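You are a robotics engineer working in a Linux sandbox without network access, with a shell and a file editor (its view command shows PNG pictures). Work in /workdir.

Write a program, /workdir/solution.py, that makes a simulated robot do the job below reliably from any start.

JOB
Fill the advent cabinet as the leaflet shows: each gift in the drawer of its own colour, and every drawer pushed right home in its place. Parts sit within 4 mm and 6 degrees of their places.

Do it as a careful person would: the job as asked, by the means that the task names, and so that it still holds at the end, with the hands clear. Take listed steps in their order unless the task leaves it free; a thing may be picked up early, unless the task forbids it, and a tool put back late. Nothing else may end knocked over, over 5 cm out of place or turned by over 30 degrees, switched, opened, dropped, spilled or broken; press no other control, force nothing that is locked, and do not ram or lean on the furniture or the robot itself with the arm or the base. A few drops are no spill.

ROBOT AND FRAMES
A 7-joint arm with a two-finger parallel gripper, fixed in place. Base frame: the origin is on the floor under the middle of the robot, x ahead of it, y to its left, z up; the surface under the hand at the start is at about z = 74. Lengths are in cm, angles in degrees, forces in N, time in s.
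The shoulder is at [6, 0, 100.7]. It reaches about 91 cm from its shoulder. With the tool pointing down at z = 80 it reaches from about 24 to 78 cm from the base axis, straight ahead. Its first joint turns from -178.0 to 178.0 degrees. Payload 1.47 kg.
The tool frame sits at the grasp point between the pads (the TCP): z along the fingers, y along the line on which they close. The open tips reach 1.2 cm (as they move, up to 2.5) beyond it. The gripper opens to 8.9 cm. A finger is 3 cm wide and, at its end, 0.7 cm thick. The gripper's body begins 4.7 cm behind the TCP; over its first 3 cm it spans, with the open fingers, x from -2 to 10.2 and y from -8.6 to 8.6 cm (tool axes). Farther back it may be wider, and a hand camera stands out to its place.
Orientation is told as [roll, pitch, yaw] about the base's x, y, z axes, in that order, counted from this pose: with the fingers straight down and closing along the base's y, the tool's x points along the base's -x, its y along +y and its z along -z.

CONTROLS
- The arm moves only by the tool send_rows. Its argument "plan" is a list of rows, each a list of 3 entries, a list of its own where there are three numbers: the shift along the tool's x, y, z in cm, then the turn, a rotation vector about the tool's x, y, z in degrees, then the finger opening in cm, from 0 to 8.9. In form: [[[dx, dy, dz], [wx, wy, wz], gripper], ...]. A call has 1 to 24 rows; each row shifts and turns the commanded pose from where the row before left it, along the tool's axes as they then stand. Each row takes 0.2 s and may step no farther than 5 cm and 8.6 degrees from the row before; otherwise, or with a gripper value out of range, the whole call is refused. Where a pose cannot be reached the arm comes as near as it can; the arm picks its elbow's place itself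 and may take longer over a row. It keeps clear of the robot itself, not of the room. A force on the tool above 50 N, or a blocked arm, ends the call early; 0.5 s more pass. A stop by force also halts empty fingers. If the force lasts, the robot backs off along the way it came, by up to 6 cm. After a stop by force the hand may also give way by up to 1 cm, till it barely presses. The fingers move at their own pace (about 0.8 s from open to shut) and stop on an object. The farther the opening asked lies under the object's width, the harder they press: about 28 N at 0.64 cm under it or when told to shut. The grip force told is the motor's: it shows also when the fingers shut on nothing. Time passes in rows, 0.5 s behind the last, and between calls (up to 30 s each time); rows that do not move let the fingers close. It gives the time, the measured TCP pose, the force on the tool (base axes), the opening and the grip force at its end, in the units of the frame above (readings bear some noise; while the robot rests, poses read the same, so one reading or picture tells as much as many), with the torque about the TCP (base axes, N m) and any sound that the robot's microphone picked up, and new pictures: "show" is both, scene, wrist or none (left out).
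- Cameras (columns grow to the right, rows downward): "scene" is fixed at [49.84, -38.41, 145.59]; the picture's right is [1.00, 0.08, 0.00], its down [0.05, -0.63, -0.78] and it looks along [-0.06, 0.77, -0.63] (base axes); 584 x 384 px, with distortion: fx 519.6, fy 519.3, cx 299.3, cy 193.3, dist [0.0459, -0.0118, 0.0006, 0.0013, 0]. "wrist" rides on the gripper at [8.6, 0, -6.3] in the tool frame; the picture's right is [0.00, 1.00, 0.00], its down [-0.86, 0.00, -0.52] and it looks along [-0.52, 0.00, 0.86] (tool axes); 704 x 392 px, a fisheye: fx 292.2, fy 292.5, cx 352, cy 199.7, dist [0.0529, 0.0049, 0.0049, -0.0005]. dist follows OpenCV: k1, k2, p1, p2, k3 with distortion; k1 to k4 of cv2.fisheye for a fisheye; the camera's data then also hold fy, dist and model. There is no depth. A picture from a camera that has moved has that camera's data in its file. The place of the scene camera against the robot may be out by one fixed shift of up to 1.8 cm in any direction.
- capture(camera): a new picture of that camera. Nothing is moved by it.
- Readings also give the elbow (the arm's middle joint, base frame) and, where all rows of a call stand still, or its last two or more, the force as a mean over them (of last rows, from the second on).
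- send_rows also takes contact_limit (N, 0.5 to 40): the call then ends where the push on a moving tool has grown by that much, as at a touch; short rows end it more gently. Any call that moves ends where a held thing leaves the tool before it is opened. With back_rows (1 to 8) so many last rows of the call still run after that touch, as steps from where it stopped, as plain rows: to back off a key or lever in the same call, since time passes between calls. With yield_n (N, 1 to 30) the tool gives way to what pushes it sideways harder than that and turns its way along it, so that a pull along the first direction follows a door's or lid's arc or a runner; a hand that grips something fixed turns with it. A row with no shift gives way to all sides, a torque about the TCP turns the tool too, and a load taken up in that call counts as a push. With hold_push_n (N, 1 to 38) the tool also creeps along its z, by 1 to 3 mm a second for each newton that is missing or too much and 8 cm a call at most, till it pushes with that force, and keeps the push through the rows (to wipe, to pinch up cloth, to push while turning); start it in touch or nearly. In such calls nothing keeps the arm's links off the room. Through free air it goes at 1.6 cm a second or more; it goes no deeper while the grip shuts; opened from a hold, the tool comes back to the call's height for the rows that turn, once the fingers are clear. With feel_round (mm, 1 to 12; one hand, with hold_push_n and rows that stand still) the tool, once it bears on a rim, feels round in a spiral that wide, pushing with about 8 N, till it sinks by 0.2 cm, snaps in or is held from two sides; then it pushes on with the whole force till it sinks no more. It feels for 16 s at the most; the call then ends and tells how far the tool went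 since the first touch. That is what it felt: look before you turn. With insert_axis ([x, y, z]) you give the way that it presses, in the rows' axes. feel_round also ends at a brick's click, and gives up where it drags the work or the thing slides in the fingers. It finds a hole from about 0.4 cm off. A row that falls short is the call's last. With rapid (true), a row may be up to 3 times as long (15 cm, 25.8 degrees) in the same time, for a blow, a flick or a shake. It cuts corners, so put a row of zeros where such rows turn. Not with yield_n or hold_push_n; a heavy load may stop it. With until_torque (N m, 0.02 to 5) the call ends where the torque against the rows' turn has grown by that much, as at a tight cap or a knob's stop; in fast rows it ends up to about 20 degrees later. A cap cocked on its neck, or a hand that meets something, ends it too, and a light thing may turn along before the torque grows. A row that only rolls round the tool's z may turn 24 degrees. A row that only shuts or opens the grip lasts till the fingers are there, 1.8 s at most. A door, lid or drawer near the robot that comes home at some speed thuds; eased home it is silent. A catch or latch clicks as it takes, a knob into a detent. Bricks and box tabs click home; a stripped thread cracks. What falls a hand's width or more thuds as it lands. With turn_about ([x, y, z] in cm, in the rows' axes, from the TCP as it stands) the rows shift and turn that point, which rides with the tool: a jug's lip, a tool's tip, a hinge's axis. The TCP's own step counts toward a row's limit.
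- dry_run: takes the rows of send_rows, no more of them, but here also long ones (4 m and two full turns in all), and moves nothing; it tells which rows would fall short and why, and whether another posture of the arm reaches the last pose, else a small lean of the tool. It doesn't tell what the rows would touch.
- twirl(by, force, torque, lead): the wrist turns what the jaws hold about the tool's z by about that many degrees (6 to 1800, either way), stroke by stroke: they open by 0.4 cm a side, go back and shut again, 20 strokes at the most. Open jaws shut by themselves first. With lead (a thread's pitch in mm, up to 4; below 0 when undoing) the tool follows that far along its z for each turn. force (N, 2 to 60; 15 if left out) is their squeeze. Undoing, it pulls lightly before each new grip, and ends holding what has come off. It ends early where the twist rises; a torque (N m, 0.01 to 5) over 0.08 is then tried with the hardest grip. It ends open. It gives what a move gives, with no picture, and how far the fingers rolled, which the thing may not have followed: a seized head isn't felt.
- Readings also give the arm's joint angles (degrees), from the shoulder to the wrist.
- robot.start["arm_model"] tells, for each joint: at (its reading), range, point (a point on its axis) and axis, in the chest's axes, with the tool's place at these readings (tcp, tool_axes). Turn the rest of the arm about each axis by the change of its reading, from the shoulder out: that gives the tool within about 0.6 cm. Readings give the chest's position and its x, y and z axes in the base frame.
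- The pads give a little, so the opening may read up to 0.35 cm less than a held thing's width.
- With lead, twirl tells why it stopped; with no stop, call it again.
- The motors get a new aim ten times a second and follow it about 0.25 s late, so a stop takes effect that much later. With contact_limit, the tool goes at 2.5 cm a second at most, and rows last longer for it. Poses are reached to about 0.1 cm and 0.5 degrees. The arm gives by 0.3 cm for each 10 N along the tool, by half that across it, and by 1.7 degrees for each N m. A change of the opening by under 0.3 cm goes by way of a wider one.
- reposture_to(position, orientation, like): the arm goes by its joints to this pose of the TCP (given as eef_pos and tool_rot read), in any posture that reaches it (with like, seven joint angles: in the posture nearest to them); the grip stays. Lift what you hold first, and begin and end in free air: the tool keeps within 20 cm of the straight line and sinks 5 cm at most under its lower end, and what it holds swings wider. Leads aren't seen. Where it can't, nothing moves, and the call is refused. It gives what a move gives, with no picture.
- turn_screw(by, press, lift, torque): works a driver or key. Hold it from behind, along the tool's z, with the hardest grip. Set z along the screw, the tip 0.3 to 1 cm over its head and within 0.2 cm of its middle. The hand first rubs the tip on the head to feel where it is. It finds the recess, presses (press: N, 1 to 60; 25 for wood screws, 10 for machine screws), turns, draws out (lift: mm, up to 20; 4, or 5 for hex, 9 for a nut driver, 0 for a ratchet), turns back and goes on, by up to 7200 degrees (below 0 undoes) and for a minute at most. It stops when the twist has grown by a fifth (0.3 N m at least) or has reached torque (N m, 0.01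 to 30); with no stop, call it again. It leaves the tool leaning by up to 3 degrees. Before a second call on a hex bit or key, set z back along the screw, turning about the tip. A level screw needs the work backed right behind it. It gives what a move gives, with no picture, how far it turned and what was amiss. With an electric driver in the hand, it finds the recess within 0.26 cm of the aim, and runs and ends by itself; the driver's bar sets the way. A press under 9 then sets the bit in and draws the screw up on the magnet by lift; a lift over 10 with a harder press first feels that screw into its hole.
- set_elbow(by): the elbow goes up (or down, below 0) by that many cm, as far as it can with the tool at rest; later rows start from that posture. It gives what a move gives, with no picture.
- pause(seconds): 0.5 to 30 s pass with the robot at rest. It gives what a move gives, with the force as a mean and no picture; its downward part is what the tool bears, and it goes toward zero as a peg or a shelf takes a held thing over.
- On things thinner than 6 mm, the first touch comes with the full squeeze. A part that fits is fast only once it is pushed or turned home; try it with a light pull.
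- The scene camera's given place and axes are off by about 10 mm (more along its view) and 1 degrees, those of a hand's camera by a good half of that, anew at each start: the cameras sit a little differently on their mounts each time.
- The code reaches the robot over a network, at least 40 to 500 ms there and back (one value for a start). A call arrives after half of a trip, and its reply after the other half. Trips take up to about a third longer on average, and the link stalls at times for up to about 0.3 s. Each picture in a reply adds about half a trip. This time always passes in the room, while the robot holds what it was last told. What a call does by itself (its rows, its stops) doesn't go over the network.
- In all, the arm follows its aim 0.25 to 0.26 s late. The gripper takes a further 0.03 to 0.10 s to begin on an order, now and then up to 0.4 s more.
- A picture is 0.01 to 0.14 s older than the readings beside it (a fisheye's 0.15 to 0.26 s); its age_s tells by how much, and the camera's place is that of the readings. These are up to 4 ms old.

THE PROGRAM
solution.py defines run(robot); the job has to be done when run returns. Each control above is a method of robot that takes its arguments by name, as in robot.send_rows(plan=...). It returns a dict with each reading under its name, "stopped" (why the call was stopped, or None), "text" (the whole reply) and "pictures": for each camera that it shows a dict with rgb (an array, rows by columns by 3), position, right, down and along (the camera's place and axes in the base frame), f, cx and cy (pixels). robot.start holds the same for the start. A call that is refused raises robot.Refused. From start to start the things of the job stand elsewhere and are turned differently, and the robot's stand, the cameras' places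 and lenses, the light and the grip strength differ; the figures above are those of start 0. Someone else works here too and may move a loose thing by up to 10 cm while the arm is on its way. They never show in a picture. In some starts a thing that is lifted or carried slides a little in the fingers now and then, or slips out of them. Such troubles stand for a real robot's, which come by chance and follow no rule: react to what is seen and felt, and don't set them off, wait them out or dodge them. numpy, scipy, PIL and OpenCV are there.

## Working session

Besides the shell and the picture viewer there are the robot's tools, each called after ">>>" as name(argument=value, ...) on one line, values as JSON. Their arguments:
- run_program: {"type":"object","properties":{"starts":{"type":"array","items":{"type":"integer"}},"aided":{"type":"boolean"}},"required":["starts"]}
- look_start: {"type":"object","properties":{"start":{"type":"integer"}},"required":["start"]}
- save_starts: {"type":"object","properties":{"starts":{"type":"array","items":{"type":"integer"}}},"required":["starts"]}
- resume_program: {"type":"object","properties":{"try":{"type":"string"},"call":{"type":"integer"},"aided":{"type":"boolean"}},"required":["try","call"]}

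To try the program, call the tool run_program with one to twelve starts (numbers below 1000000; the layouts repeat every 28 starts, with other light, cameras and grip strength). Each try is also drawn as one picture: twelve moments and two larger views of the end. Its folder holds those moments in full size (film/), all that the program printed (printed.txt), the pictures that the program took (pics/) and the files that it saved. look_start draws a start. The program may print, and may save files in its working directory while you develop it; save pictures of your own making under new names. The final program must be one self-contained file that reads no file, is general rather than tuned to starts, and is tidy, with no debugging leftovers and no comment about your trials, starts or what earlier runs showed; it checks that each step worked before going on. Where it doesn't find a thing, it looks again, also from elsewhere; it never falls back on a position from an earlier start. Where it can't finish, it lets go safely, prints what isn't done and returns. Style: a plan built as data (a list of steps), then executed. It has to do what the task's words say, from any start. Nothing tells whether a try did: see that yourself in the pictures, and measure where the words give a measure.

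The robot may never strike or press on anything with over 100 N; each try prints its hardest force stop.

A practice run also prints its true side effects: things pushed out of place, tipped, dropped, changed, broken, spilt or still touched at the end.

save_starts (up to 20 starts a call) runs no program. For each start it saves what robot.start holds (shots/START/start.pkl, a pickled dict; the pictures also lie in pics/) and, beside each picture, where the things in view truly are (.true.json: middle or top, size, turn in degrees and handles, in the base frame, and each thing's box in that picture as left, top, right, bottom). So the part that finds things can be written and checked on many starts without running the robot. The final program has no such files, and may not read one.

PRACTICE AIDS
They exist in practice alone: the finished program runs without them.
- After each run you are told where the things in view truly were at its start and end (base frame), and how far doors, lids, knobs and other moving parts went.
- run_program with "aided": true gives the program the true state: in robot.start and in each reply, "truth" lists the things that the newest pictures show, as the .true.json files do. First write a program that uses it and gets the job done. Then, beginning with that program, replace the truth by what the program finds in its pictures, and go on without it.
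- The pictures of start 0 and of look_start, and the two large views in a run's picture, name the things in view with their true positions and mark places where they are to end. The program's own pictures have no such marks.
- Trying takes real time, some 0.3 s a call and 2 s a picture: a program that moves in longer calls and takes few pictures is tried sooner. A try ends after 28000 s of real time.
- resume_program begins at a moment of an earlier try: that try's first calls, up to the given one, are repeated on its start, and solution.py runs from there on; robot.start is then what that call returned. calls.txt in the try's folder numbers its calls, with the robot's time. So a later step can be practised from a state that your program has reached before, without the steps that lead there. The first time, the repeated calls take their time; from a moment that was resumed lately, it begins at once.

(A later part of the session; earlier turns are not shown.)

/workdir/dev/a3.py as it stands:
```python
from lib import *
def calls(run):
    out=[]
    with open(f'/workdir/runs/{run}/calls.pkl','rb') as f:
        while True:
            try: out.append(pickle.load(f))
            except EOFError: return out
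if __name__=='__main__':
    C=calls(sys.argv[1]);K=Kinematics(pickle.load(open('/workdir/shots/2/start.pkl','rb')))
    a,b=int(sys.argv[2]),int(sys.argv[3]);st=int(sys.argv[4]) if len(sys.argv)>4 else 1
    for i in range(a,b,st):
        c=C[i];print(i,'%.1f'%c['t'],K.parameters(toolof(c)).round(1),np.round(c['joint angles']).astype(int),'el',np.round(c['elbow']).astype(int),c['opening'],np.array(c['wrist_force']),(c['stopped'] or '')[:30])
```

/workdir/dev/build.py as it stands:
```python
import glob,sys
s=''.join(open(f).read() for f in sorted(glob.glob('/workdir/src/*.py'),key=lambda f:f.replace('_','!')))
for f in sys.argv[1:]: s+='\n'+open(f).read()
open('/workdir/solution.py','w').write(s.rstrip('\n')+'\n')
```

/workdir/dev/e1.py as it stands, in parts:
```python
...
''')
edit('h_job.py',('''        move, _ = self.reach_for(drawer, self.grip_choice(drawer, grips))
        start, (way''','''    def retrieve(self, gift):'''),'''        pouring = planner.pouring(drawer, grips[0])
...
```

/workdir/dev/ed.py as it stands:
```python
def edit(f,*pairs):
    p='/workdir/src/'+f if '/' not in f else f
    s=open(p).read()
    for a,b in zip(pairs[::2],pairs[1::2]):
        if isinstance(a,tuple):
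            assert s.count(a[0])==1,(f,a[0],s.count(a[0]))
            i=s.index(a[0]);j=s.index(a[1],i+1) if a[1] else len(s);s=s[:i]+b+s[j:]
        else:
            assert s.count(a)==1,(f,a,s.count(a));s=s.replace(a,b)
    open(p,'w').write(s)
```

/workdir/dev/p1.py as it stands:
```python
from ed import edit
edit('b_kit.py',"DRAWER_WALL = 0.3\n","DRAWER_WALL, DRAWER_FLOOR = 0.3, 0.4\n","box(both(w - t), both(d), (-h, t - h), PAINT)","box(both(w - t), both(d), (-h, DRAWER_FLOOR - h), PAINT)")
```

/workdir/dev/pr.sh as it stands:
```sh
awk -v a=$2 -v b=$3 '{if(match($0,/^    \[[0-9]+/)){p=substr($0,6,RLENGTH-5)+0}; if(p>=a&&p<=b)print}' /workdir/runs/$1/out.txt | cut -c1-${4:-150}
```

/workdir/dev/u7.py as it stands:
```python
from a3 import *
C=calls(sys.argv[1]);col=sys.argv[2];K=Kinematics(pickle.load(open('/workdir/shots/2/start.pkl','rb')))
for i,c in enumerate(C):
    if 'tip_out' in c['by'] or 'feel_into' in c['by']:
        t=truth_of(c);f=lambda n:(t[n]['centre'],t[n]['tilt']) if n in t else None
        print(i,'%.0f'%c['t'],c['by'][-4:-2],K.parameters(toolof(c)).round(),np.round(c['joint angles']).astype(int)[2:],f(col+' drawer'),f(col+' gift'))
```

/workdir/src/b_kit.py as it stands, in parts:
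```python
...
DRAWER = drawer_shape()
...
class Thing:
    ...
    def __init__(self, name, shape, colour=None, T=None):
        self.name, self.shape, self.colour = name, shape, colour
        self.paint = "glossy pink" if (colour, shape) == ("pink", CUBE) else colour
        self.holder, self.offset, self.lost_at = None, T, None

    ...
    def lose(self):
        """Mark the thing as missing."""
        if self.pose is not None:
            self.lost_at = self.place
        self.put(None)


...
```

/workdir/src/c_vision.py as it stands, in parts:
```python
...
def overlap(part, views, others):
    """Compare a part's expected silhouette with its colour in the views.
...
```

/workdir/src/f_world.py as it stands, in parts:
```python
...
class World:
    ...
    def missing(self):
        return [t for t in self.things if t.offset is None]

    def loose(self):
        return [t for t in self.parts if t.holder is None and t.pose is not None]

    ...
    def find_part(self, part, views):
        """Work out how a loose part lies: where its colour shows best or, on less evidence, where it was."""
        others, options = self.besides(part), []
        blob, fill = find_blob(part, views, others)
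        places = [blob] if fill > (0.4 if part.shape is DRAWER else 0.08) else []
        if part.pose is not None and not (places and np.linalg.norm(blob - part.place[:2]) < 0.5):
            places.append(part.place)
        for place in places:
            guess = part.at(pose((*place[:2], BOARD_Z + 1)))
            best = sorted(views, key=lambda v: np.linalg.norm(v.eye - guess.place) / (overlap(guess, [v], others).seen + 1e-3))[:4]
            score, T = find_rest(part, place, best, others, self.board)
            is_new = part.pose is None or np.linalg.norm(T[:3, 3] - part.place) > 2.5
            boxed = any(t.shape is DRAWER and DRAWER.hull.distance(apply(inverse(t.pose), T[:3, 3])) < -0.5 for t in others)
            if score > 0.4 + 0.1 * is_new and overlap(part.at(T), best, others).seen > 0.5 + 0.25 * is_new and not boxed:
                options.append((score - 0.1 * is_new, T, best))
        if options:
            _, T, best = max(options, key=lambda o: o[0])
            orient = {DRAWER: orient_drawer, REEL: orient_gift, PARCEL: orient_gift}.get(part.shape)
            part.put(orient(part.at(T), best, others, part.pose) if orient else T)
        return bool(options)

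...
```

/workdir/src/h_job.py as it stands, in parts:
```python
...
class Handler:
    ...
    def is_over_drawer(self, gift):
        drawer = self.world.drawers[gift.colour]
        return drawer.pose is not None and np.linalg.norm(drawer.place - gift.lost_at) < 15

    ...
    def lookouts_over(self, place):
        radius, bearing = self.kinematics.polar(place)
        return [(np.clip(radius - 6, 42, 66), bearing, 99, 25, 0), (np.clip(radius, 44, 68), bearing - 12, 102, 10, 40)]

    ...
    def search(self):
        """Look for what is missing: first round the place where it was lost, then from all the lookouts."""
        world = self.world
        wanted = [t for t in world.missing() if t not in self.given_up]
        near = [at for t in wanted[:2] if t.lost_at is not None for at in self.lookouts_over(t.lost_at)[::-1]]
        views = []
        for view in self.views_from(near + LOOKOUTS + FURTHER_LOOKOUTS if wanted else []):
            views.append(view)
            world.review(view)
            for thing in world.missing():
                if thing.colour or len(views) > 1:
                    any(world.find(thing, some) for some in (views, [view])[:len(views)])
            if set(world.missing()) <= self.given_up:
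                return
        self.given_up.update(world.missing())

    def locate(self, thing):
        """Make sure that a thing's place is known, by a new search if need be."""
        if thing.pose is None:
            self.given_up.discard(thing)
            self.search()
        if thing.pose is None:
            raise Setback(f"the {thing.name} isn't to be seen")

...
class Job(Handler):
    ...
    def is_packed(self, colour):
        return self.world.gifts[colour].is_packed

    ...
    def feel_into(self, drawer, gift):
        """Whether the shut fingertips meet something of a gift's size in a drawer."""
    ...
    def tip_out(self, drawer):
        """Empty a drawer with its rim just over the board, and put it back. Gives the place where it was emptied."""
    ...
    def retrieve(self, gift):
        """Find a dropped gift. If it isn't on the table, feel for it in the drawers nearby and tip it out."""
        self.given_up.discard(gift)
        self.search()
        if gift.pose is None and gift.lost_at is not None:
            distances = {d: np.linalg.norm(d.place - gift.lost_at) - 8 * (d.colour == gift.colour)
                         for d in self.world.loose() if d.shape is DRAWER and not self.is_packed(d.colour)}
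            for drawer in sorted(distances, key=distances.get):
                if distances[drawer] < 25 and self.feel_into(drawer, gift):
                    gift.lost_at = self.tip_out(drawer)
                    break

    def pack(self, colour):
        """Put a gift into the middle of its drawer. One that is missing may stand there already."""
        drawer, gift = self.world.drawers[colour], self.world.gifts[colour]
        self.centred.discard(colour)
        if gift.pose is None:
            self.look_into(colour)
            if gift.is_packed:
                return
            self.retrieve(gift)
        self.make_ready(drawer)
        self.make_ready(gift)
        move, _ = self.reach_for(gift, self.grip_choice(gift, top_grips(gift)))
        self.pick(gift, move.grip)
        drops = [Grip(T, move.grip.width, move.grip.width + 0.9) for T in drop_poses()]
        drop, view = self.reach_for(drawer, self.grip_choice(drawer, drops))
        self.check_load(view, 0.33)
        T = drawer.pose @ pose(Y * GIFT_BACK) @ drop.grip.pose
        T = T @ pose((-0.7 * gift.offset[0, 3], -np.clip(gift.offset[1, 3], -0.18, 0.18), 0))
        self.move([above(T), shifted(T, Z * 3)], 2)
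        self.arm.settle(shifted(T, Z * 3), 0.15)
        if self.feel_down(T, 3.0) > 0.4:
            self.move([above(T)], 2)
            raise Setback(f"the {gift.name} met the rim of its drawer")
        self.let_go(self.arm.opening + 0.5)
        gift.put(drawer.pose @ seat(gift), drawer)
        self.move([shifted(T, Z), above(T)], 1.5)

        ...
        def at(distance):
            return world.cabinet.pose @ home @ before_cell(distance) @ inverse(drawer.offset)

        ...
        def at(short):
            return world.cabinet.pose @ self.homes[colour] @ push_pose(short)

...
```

View /tmp/v.png

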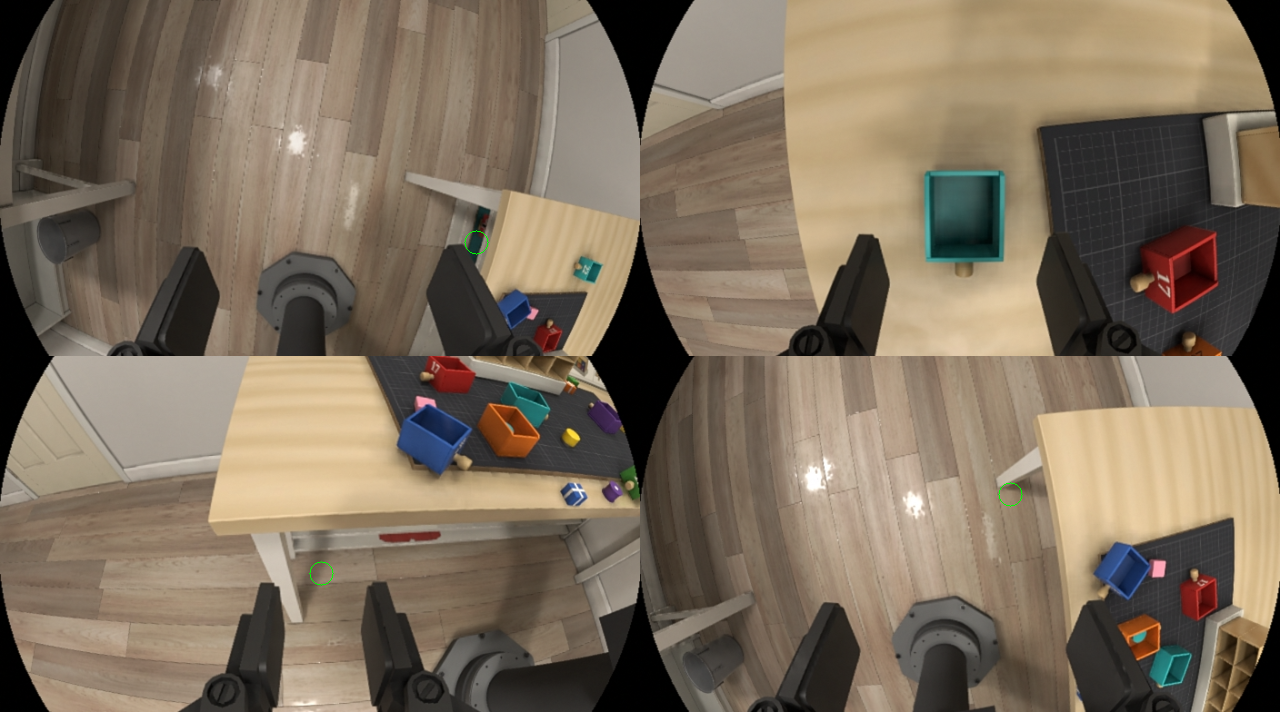

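```bash
cd /workdir; bash dev/pr.sh 025_start2 44 76 | grep -v "NOT FOUND" | head -50; cd dev; python u7.py 025_start2 yellow | cut -c1-200 | head -24
```

```text
    [45 c150] t420 row 14: touch  F [0.1 0.  0.1] q  feel_into
    [46 c159] picked yellow drawer op 4.81 of 4.80 [51. 28. 80. -0. -0. 40.]
    [46 c161] t447 row 12: touch  F [-0.1  0.9  1.2] q  feel_down
    [46 c163] set down [51.02 24.51 76.7 ]
    [47 c169] picked pink drawer op 4.82 of 4.80 [42. 24. 80.  0.  0. 66.]
    [47 c172] t479 row 6: touch  F [ 0.   0.1 -0.4] q  feel_down
  setback the pink drawer touched down too early
    [48 c174] load pink drawer 1.78 0.0 [-0.04  0.11  3.67]
    [48 c176] t488 row 12: touch  F [-0.3 -0.2 -0.1] q  feel_down
    [48 c178] set down [28.18 41.33 76.7 ]
    [49 c186] reposture
    [50 c187] find yellow drawer [51.29 24.66 76.7 ] tilt 0 [0.77 0.27 0.09 1.  ]
    [50 c187] seat yellow gift [ 0.66 -0.94] 0 sc 0.28
    [58 c206] reposture
    [59 c209] reposture
    [62 c216] reposture
    [66 c227] t624 row 15: touch  F [-0.1  0.   0.7] q  feel_into
    [66 c231] reposture
    [67 c236] picked yellow drawer op 4.82 of 4.80 [ 51.  29.  81.   0.  -0. -61.]
    [67 c238] t652 row 12: touch  F [-0.5  0.3 -0.5] q  feel_down
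    [67 c240] set down [49.49 22.99 76.7 ]
    [68 c248] picked green gift op 2.4 of 2.40 [ 69.  49.  79.  -0.   0. -13.]
    [68 c250] t698 row 12: touch  F [0.6 0.  0.1] q  feel_down
    [68 c252] set down [58.76 28.16 75.8 ]
    [69 c255] cab [-0.14 -0.08] -0.13 sup 0.91
    [69 c260] picked cabinet op 0.39 of 0.40 [  61.   55.   93.    0.    0. -101.]
    [69 c265] set down [38.25 48.07 74.9 ]
    [70 c268] cab [0.13 0.17] 0.22 sup 0.81
    [71 c276] picked purple drawer op 4.79 of 4.80 [59. 36. 81.  0. -0.  7.]
    [71 c278] t762 row 12: touch  F [0.1 1.1 0.4] q  feel_down
    [71 c280] set down [44.42 31.13 76.7 ]
    [72 c287] picked yellow drawer op 4.79 of 4.80 [ 47.  25.  80.  40. -45.  42.]
    [72 c295] t820 row 13: touch  F [-0.1  0.2  0.4] q  feel_down
    [72 c297] set down [49.63 23.01 76.7 ]
    [74 c307] picked yellow gift op 2.45 of 2.52 [ 57.  28.  80.   0.  -0. -17.]
    [75 c309] load yellow gift 0.02 0.0 [-0.02  0.09  2.91]
    [75 c314] packed yellow True
    [76 c317] find purple drawer [44.51 30.93 76.7 ] tilt 0 [0.7  0.37 0.   1.  ]
    [76 c322] picked purple drawer op 4.81 of 4.80 [49. 39. 81. -0. -0.  1.]
    [76 c324] t891 row 12: touch  F [-0.2 -0.2 -0.3] q  feel_down
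    [76 c326] set down [53.83 33.91 76.7 ]
  setback the purple gift can't be gripped as it lies
  setback the purple gift can't be gripped as it lies
  setback the purple gift can't be gripped as it lies
  setback the purple gift can't be gripped as it lies
  setback the teal gift can't be gripped as it lies
  setback the teal gift can't be gripped as it lies
  setback the teal gift can't be gripped as it lies
  setback the teal gift can't be gripped as it lies
145 405 ['travel', 'set_grip'] [ 50. 100. 103.   0. -25.   0.] [ 11 129   4  38  -4] ([50.8, 23.6, 76.7], 0) ([50.9, 25.0, 76.5], 91)
146 411 ['travel', 'move'] [ 51.  28. 103.   0.   0.  40.] [-20  99   2  75 -42] ([50.8, 23.6, 76.7], 0) ([50.9, 25.0, 76.5], 91)
147 413 ['travel', 'move'] [52. 28. 87. -0.  0. 40.] [-24 114   8  51 -46] ([50.8, 23.6, 76.7], 0) ([50.9, 25.0, 76.5], 91)
148 414 ['look', 'picture'] [52. 28. 87. -0. -0. 40.] [-24 115   8  51 -46] ([50.8, 23.6, 76.7], 0) ([50.9, 25.0, 76.5], 91)
149 417 ['travel', 'move'] [51. 28. 82. -0. -0. 40.] [-22 117  11  44 -47] ([50.8, 23.6, 76.7], 0) ([50.9, 25.0, 76.5], 91)
150 420 ['feel_into', 'move'] [51. 28. 80. -0. -0. 40.] [-21 118  12  41 -48] ([50.8, 23.6, 76.7], 0) ([50.8, 25.1, 76.5], 91)
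151 422 ['feel_into', 'move'] [51. 29. 86.  0.  0. 40.] [-22 116   8  49 -46] ([50.8, 23.6, 76.7], 0) ([50.8, 25.2, 76.5], 91)
152 424 ['travel', 'move'] [52. 28. 86. -0. -0. 40.] [-22 116   8  48 -46] ([50.8, 23.6, 76.7], 0) ([50.8, 25.2, 76.5], 91)
153 426 ['travel', 'set_grip'] [51. 28. 86. -0. -0. 40.] [-22 116   8  48 -46] ([50.8, 23.6, 76.7], 0) ([50.8, 25.2, 76.5], 91)
155 431 ['pick', 'move'] [51. 28. 86.  0.  0. 39.] [-22 116   9  49 -46] ([50.8, 23.6, 76.7], 0) ([50.8, 25.2, 76.5], 91)
156 435 ['feel_down', 'move'] [51. 28. 79. -0. -0. 39.] [-19 118  12  39 -48] ([50.8, 23.6, 76.7], 0) ([50.8, 25.2, 76.5], 91)
157 436 ['pick', 'settle'] [51. 28. 79. -0. -0. 40.] [-19 118  12  39 -48] ([50.8, 23.6, 76.7], 0) ([50.8, 25.2, 76.5], 91)
158 438 ['pick', 'set_grip'] [51. 28. 79. -0. -0. 40.] [-19 118  12  39 -48] ([50.8, 23.6, 76.7], 0) ([51.6, 23.9, 76.5], 91)
159 440 ['pick', 'move'] [51. 28. 80. -0. -0. 40.] [-19 118  11  41 -47] ([50.8, 23.6, 78.5], 0) ([51.6, 23.9, 78.3], 91)
160 443 ['travel', 'move'] [ 51.  29.  83.  -0.   0. 120.] [  -5  118    2   43 -121] ([51.5, 24.0, 80.5], 0) ([51.3, 24.8, 80.3], 91)
161 447 ['feel_down', 'move'] [ 51.  29.  79.  -0.  -0. 120.] [  -7  118    4   38 -123] ([52.0, 24.1, 76.7], 0) ([51.8, 24.9, 76.5], 91)
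162 448 ['let_go', 'set_grip'] [ 51.  29.  79.  -0.  -0. 120.] [  -7  118    4   38 -123] ([52.0, 24.1, 76.7], 0) ([51.8, 24.9, 76.5], 91)
163 450 ['set_down', 'move'] [ 51.  28.  86.   0.   0. 120.] [  -7  116    3   48 -122] ([52.0, 24.1, 76.7], 0) ([51.8, 24.9, 76.5], 91)
166 462 ['pick', 'move'] [42. 24. 86. -0. -0. 66.] [-11 137  -1  43 -65] ([52.0, 24.1, 76.7], 0) ([51.8, 24.9, 76.5], 91)
168 468 ['pick', 'set_grip'] [42. 24. 79. -0.  0. 66.] [-10 139   3  31 -68] ([52.0, 24.1, 76.7], 0) ([51.8, 24.9, 76.5], 91)
169 470 ['pick', 'move'] [42. 24. 80. -0.  0. 66.] [-10 139   2  34 -67] ([52.0, 24.1, 76.7], 0) ([51.8, 24.9, 76.5], 91)
173 482 ['set_down', 'move'] [  47.   62.   86.    0.   -0. -140.] [ -3 126   1  45 140] ([52.0, 24.1, 76.7], 0) ([51.8, 24.9, 76.5], 91)
222 608 ['travel', 'set_grip'] [ 50. 100. 103.  -0. -25.  -0.] [ 11 129   4  40  -2] ([52.0, 24.1, 76.7], 0) ([51.8, 24.9, 76.5], 91)
223 613 ['travel', 'move'] [ 52.  29. 100.   0.   0.  30.] [-25 101   4  71 -33] ([52.0, 24.1, 76.7], 0) ([51.8, 24.9, 76.5], 91)
```

```bash
cd /workdir; bash dev/pr.sh 025_start5 54 98 | grep -v "NOT FOUND" | head -40; bash dev/pr.sh 025_start1 150 156 | grep -v "NOT FOUND" | head -20
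```

```text
    [54 c214] picked teal drawer op 5.62 of 5.60 [ 80.  78.  80.  -4. -30.  -9.]
    [54 c216] t544 row 12: touch  F [-0.3  1.  -0.7] q  feel_down
    [54 c218] set down [28.47 51.14 76.7 ]
    [55 c220] seat teal gift [-0.77 -0.71] 0 sc 0.22
    [63 c239] reposture
    [64 c242] reposture
    [67 c249] reposture
    [72 c262] find orange drawer [19.28 51.61 76.7 ] tilt 0 [0.79 0.   0.   0.99]
    [72 c264] t681 row 14: touch  F [0.1 0.3 0.5] q  feel_into
    [73 c272] picked orange drawer op 4.79 of 4.80 [53. 76. 80.  0.  0. 40.]
    [73 c274] t703 row 12: touch  F [-0.5 -1.1  0.5] q  feel_down
    [73 c276] set down [17.28 53.18 76.7 ]
    [73 c278] reposture
    [74 c283] picked teal drawer op 5.59 of 5.60 [ 55.  67.  81. -23. -19. -51.]
    [74 c287] set down [25.16 54.45 76.7 ]
  setback the red drawer can't be gripped as it lies
    [76 c293] seat teal gift [-0.83 -0.77] 0 sc 0.22
    [85 c314] reposture
    [88 c321] reposture
    [93 c334] find orange drawer [17.41 53.39 76.7 ] tilt 0 [0.78 0.28 0.04 1.  ]
    [93 c336] t877 row 14: touch  F [-0.2  0.1  1. ] q  feel_into
    [94 c344] picked red drawer op 4.78 of 4.80 [ 47.  61.  81.  19. -23.  40.]
    [94 c348] set down [35.07 44.53 76.7 ]
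    [95 c350] find orange drawer [17.32 53.35 76.7 ] tilt 0 [0.77 0.29 0.06 1.  ]
    [95 c355] picked orange drawer op 4.81 of 4.80 [ 52.  80.  80. -40. -45. -42.]
    [95 c365] set down [17.32 53.35 76.7 ]
    [95 c366] reposture
    [95 c369] reposture
    [97 c378] picked teal gift op 2.45 of 2.50 [49. 69. 80. -0. -0. 49.]
    [98 c380] load teal gift 0.01 0.0 [0.1  0.07 2.84]
    [98 c384] packed teal True
    [98 c385] real 1124 cpu 245
    [150 c428] reposture
    [151 c431] t1169 row 14: touch  F [ 0.4 -0.7  0.4] q  feel_into
    [151 c435] reposture
    [152 c440] picked blue drawer op 4.81 of 4.80 [ 43.  19.  81.  10. -11.  40.]
    [152 c442] t1193 row 12: touch  F [ 0.4 -0.3  0.4] q  feel_down
    [152 c444] set down [46.28 14.67 76.7 ]
    [153 c450] picked blue drawer op 4.79 of 4.80 [ 41.  23.  80. -41. -44. -43.]
    [153 c458] set down [46.59 14.68 76.7 ]
    [153 c461] reposture
    [154 c462] find blue gift [56.46 -5.69 75.81] tilt 0 [0.72 0.24 0.07 1.  ]
    [155 c469] picked blue gift op 2.22 of 2.22 [51. -7. 80.  0.  0. 13.]
    [156 c471] load blue gift 0.07 0.0 [-0.12  0.06  2.55]
    [156 c476] packed blue True
  setback the red gift can't be gripped as it lies
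  setback the red gift can't be gripped as it lies
  setback the red gift can't be gripped as it lies
  setback the red gift can't be gripped as it lies
```

```bash
cd /workdir; grep -n "lost_at" src/* dev/fake.py; python - <<'E'
import sys;sys.path.insert(0,'dev')
from ed import edit
edit('b_kit.py',"self.holder, self.offset, self.lost_at = None, T, None","self.holder, self.offset, self.lost_at = None, T, []",
"""        \"\"\"Mark the thing as missing.\"\"\"
        if self.pose is not None:
            self.lost_at = self.place
""","""        \"\"\"Mark the thing as missing, and add its place to those where it has been lost.\"\"\"
        if self.pose is not None:
            self.lost_at.append(self.place)
""")
edit('f_world.py',"""            if score > 0.4 + 0.1 * is_new and overlap(part.at(T), best, others).seen > 0.5 + 0.25 * is_new and not boxed:
                options.append((score - 0.1 * is_new, T, best))
""","""            # Something else of its colour may show far below the table; twice vanished there, it isn't believed again.
            mirage = is_new and sum(np.linalg.norm(T[:3, 3] - lost) < 2.5 for lost in part.lost_at) > 1
            shows = score > 0.4 + 0.1 * is_new and overlap(part.at(T), best, others).seen > 0.5 + 0.25 * is_new
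            if shows and not boxed and not mirage:
                options.append((score - 0.1 * is_new, T, best))
""")
edit('h_job.py',"np.linalg.norm(drawer.place - gift.lost_at) < 15","np.linalg.norm(drawer.place - gift.lost_at[-1]) < 15",
"near = [at for t in wanted[:2] if t.lost_at is not None for at in self.lookouts_over(t.lost_at)[::-1]]","near = [at for t in wanted[:2] if t.lost_at for at in self.lookouts_over(t.lost_at[-1])[::-1]]",
"""        if thing.pose is None:
            self.given_up.discard(thing)
            self.search()
""","""        if thing.pose is None:
            self.given_up.discard(thing)
            del thing.lost_at[:-1]
            self.search()
""",
("""        if gift.pose is None and gift.lost_at is not None:""","    def pack("),"""        if gift.pose is None:
            distances = {d: min((np.linalg.norm(d.place - lost) for lost in gift.lost_at), default=0) - 8 * (d.colour == gift.colour)
                         for d in self.world.loose() if d.shape is DRAWER and not self.is_packed(d.colour)}
            for drawer in sorted(distances, key=distances.get):
                if distances[drawer] < 25 and self.feel_into(drawer, gift):
                    gift.lost_at.append(self.tip_out(drawer))
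                    break

""")
E
cat dev/fake.py
```

```text
src/b_kit.py:102:        self.holder, self.offset, self.lost_at = None, T, None
src/b_kit.py:147:            self.lost_at = self.place
src/h_job.py:48:        return drawer.pose is not None and np.linalg.norm(drawer.place - gift.lost_at) < 15
src/h_job.py:180:        near = [at for t in wanted[:2] if t.lost_at is not None for at in self.lookouts_over(t.lost_at)[::-1]]
src/h_job.py:469:        if gift.pose is None and gift.lost_at is not None:
src/h_job.py:470:            distances = {d: np.linalg.norm(d.place - gift.lost_at) - 8 * (d.colour == gift.colour)
src/h_job.py:474:                    gift.lost_at = self.tip_out(drawer)
"""Kinematic stand-in: the world model is the truth; tests reach, grips, routes and the plan's logic."""
from lib import *
import traceback
class Fake:
    class Refused(Exception): pass
    def __init__(s,i):
        s.start=pickle.load(open(f'/workdir/shots/{i}/start.pkl','rb'));s.K=Kinematics(s.start);s.T=toolof(s.start);s.q=np.array(s.start['joint angles'],float)
        s.op=8.9;s.t=0;s.calls=0;s.pics=0;s.job=None;s.worst=[]
    def reading(s,stopped=None):
        s.calls+=1;s.t+=0.8
        return {'t':s.t,'eef_pos':s.T[:3,3],'tool_rot':Rotation.from_matrix(s.T[:3,:3]@R0).as_euler('xyz',degrees=True),'opening':s.op,'joint angles':s.q.copy(),'stopped':stopped,'wrist_force':[0,0,-6 if s.job and s.job.load is s.job.world.cabinet else 0]}
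    def ik(s):
        q=s.K.solve(s.T,s.q)
        if q is None: q=s.K.posture(s.T)
        if q is None: s.worst.append(s.K.parameters(s.T).round())
        else: s.q=q
    def send_rows(s,plan,show=None,contact_limit=None,hold_push_n=None):
        assert 1<=len(plan)<=24
        for d,w,g in plan:
            assert np.linalg.norm(d)<=5 and np.linalg.norm(w)<=8.6
            s.T=s.T@pose(d,from_rotvec(w));s.t+=max(.2,np.linalg.norm(d)/2.5 if contact_limit else 0);s.ik()
        if g==0: s.op=s.job.width
        else: s.op=g
        return s.reading()
    def reposture_to(s,position,orientation,like):
        s.q=np.array(like);s.T=pose(position,Rotation.from_euler('xyz',orientation,degrees=True).as_matrix()@R0);s.t+=1.5;s.rep=getattr(s,'rep',0)+1;return s.reading()
def play(i,state=None,verbose=False):
    R=Fake(i);S=state or pickle.load(open(f'/workdir/dev/state{i}.pkl','rb'));picks=[];ev=[]
    class J(Job):
        def __init__(s,r):
            super().__init__(r);r.job=s;w=s.world
            def pic(): r.pics+=1;s.arm.rest();return None
            w.picture=pic;w.review=lambda v:None;w.find=lambda t,v:t.pose is not None;w.calibrate=lambda*a:None
            w.follow_cabinet=lambda v:None;w.follow_load=lambda l,v:(0,0);w.follow_drawer=lambda d,v:True;w.follow_gift=lambda c,v:w.gifts[c].is_packed
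        def pick(s,t,g):
            s.width=g.width;picks.append(t.name)
            if verbose: print('   pick',t.name,s.kinematics.parameters(t.pose@g.pose).round(),'t %.0f'%R.t)
            super().pick(t,g)
        def travel(s,goal,opening=None):
            try: super().travel(goal,opening)
            except Setback:
                K=s.kinematics;P=s.planner;ob=P.obstacles([s.load] if s.load else []);op=s.grip.width if s.load else opening
                m='      noway %s -> %s load %s post %s touch %s %s'%(K.parameters(s.arm.pose).round(),K.parameters(goal).round(),s.load and s.load.name,K.posture(goal),[t.name for t in P.touched([P.hand_at(goal,max(op,s.arm.opening))],ob,.1)],[f.name for f in traceback.extract_stack()[-4:-1]])
                if not said: print(m);said.append(m)
                raise
        def reach_for(s,t,choose):
            try: return super().reach_for(t,choose)
            except Setback as e:
                if not said and 'gripped' in str(e):
                    P=s.planner;said.append(1)
                    print('      nogrip',t.name,np.round(s.kinematics.polar(t.place)),'z %.1f tilt %.0f margin %.1f'%(t.place[2],t.tilt,board_margin(s.world.board,t.place)),'leaf',apply(inverse(s.world.leaflet.pose),t.place),'cab',apply(inverse(s.world.cabinet.pose),t.place),[len(list(P.usable_grips(t,loose_grips(t),ob))) for ob in ([],[s.world.leaflet],[s.world.cabinet],None)])
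                raise
    said=[]
    def survey(s):
        f=s.lookout(*LOOKOUTS[0]);s.arm.reposture(f,s.kinematics.posture(f))
        for v in s.views_from(LOOKOUTS): pass
        for t in s.world.things: t.pose=S[t.name]
    G=globals();import lib
    oj,os_=lib.Job,lib.Job.survey;lib.Job.survey=survey
    lib.Job=J;lib.print=lambda m:(ev.append(m),verbose and print(m))
    t0=time.process_time()
    try: lib.run(R)
    except Exception: traceback.print_exc()
    finally: lib.Job=oj;oj.survey=os_
    extra=Counter(picks);extra.subtract({n:1 for n in SHAPES if ' ' in n})
    print(i,ev[-1][:150],'| t %.0f calls %d pics %d rep %d cpu %.0f'%(R.t,R.calls,R.pics,getattr(R,'rep',0),time.process_time()-t0),'short',len(R.worst),R.worst[:1],'extra',sum(v for v in extra.values() if v>0),dict(Counter(e.strip() for e in ev if e[0]==' ')),flush=True)
    return R
if __name__=='__main__':
    for i in eval(sys.argv[1]): play(i,verbose=len(sys.argv)>2)
```

```bash
cd /workdir; python dev/build.py exp/debug.py; cp -r src /tmp/src_bak5; cd dev; OMP_NUM_THREADS=1 timeout 300 python -u fake.py '[12,9]' | cut -c1-250
```

```text
12 The cabinet is filled. | t 968 calls 457 pics 82 rep 1 cpu 37 short 0 [] extra 12 {}
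9 The cabinet is filled. | t 819 calls 396 pics 77 rep 2 cpu 27 short 0 [] extra 6 {}
```

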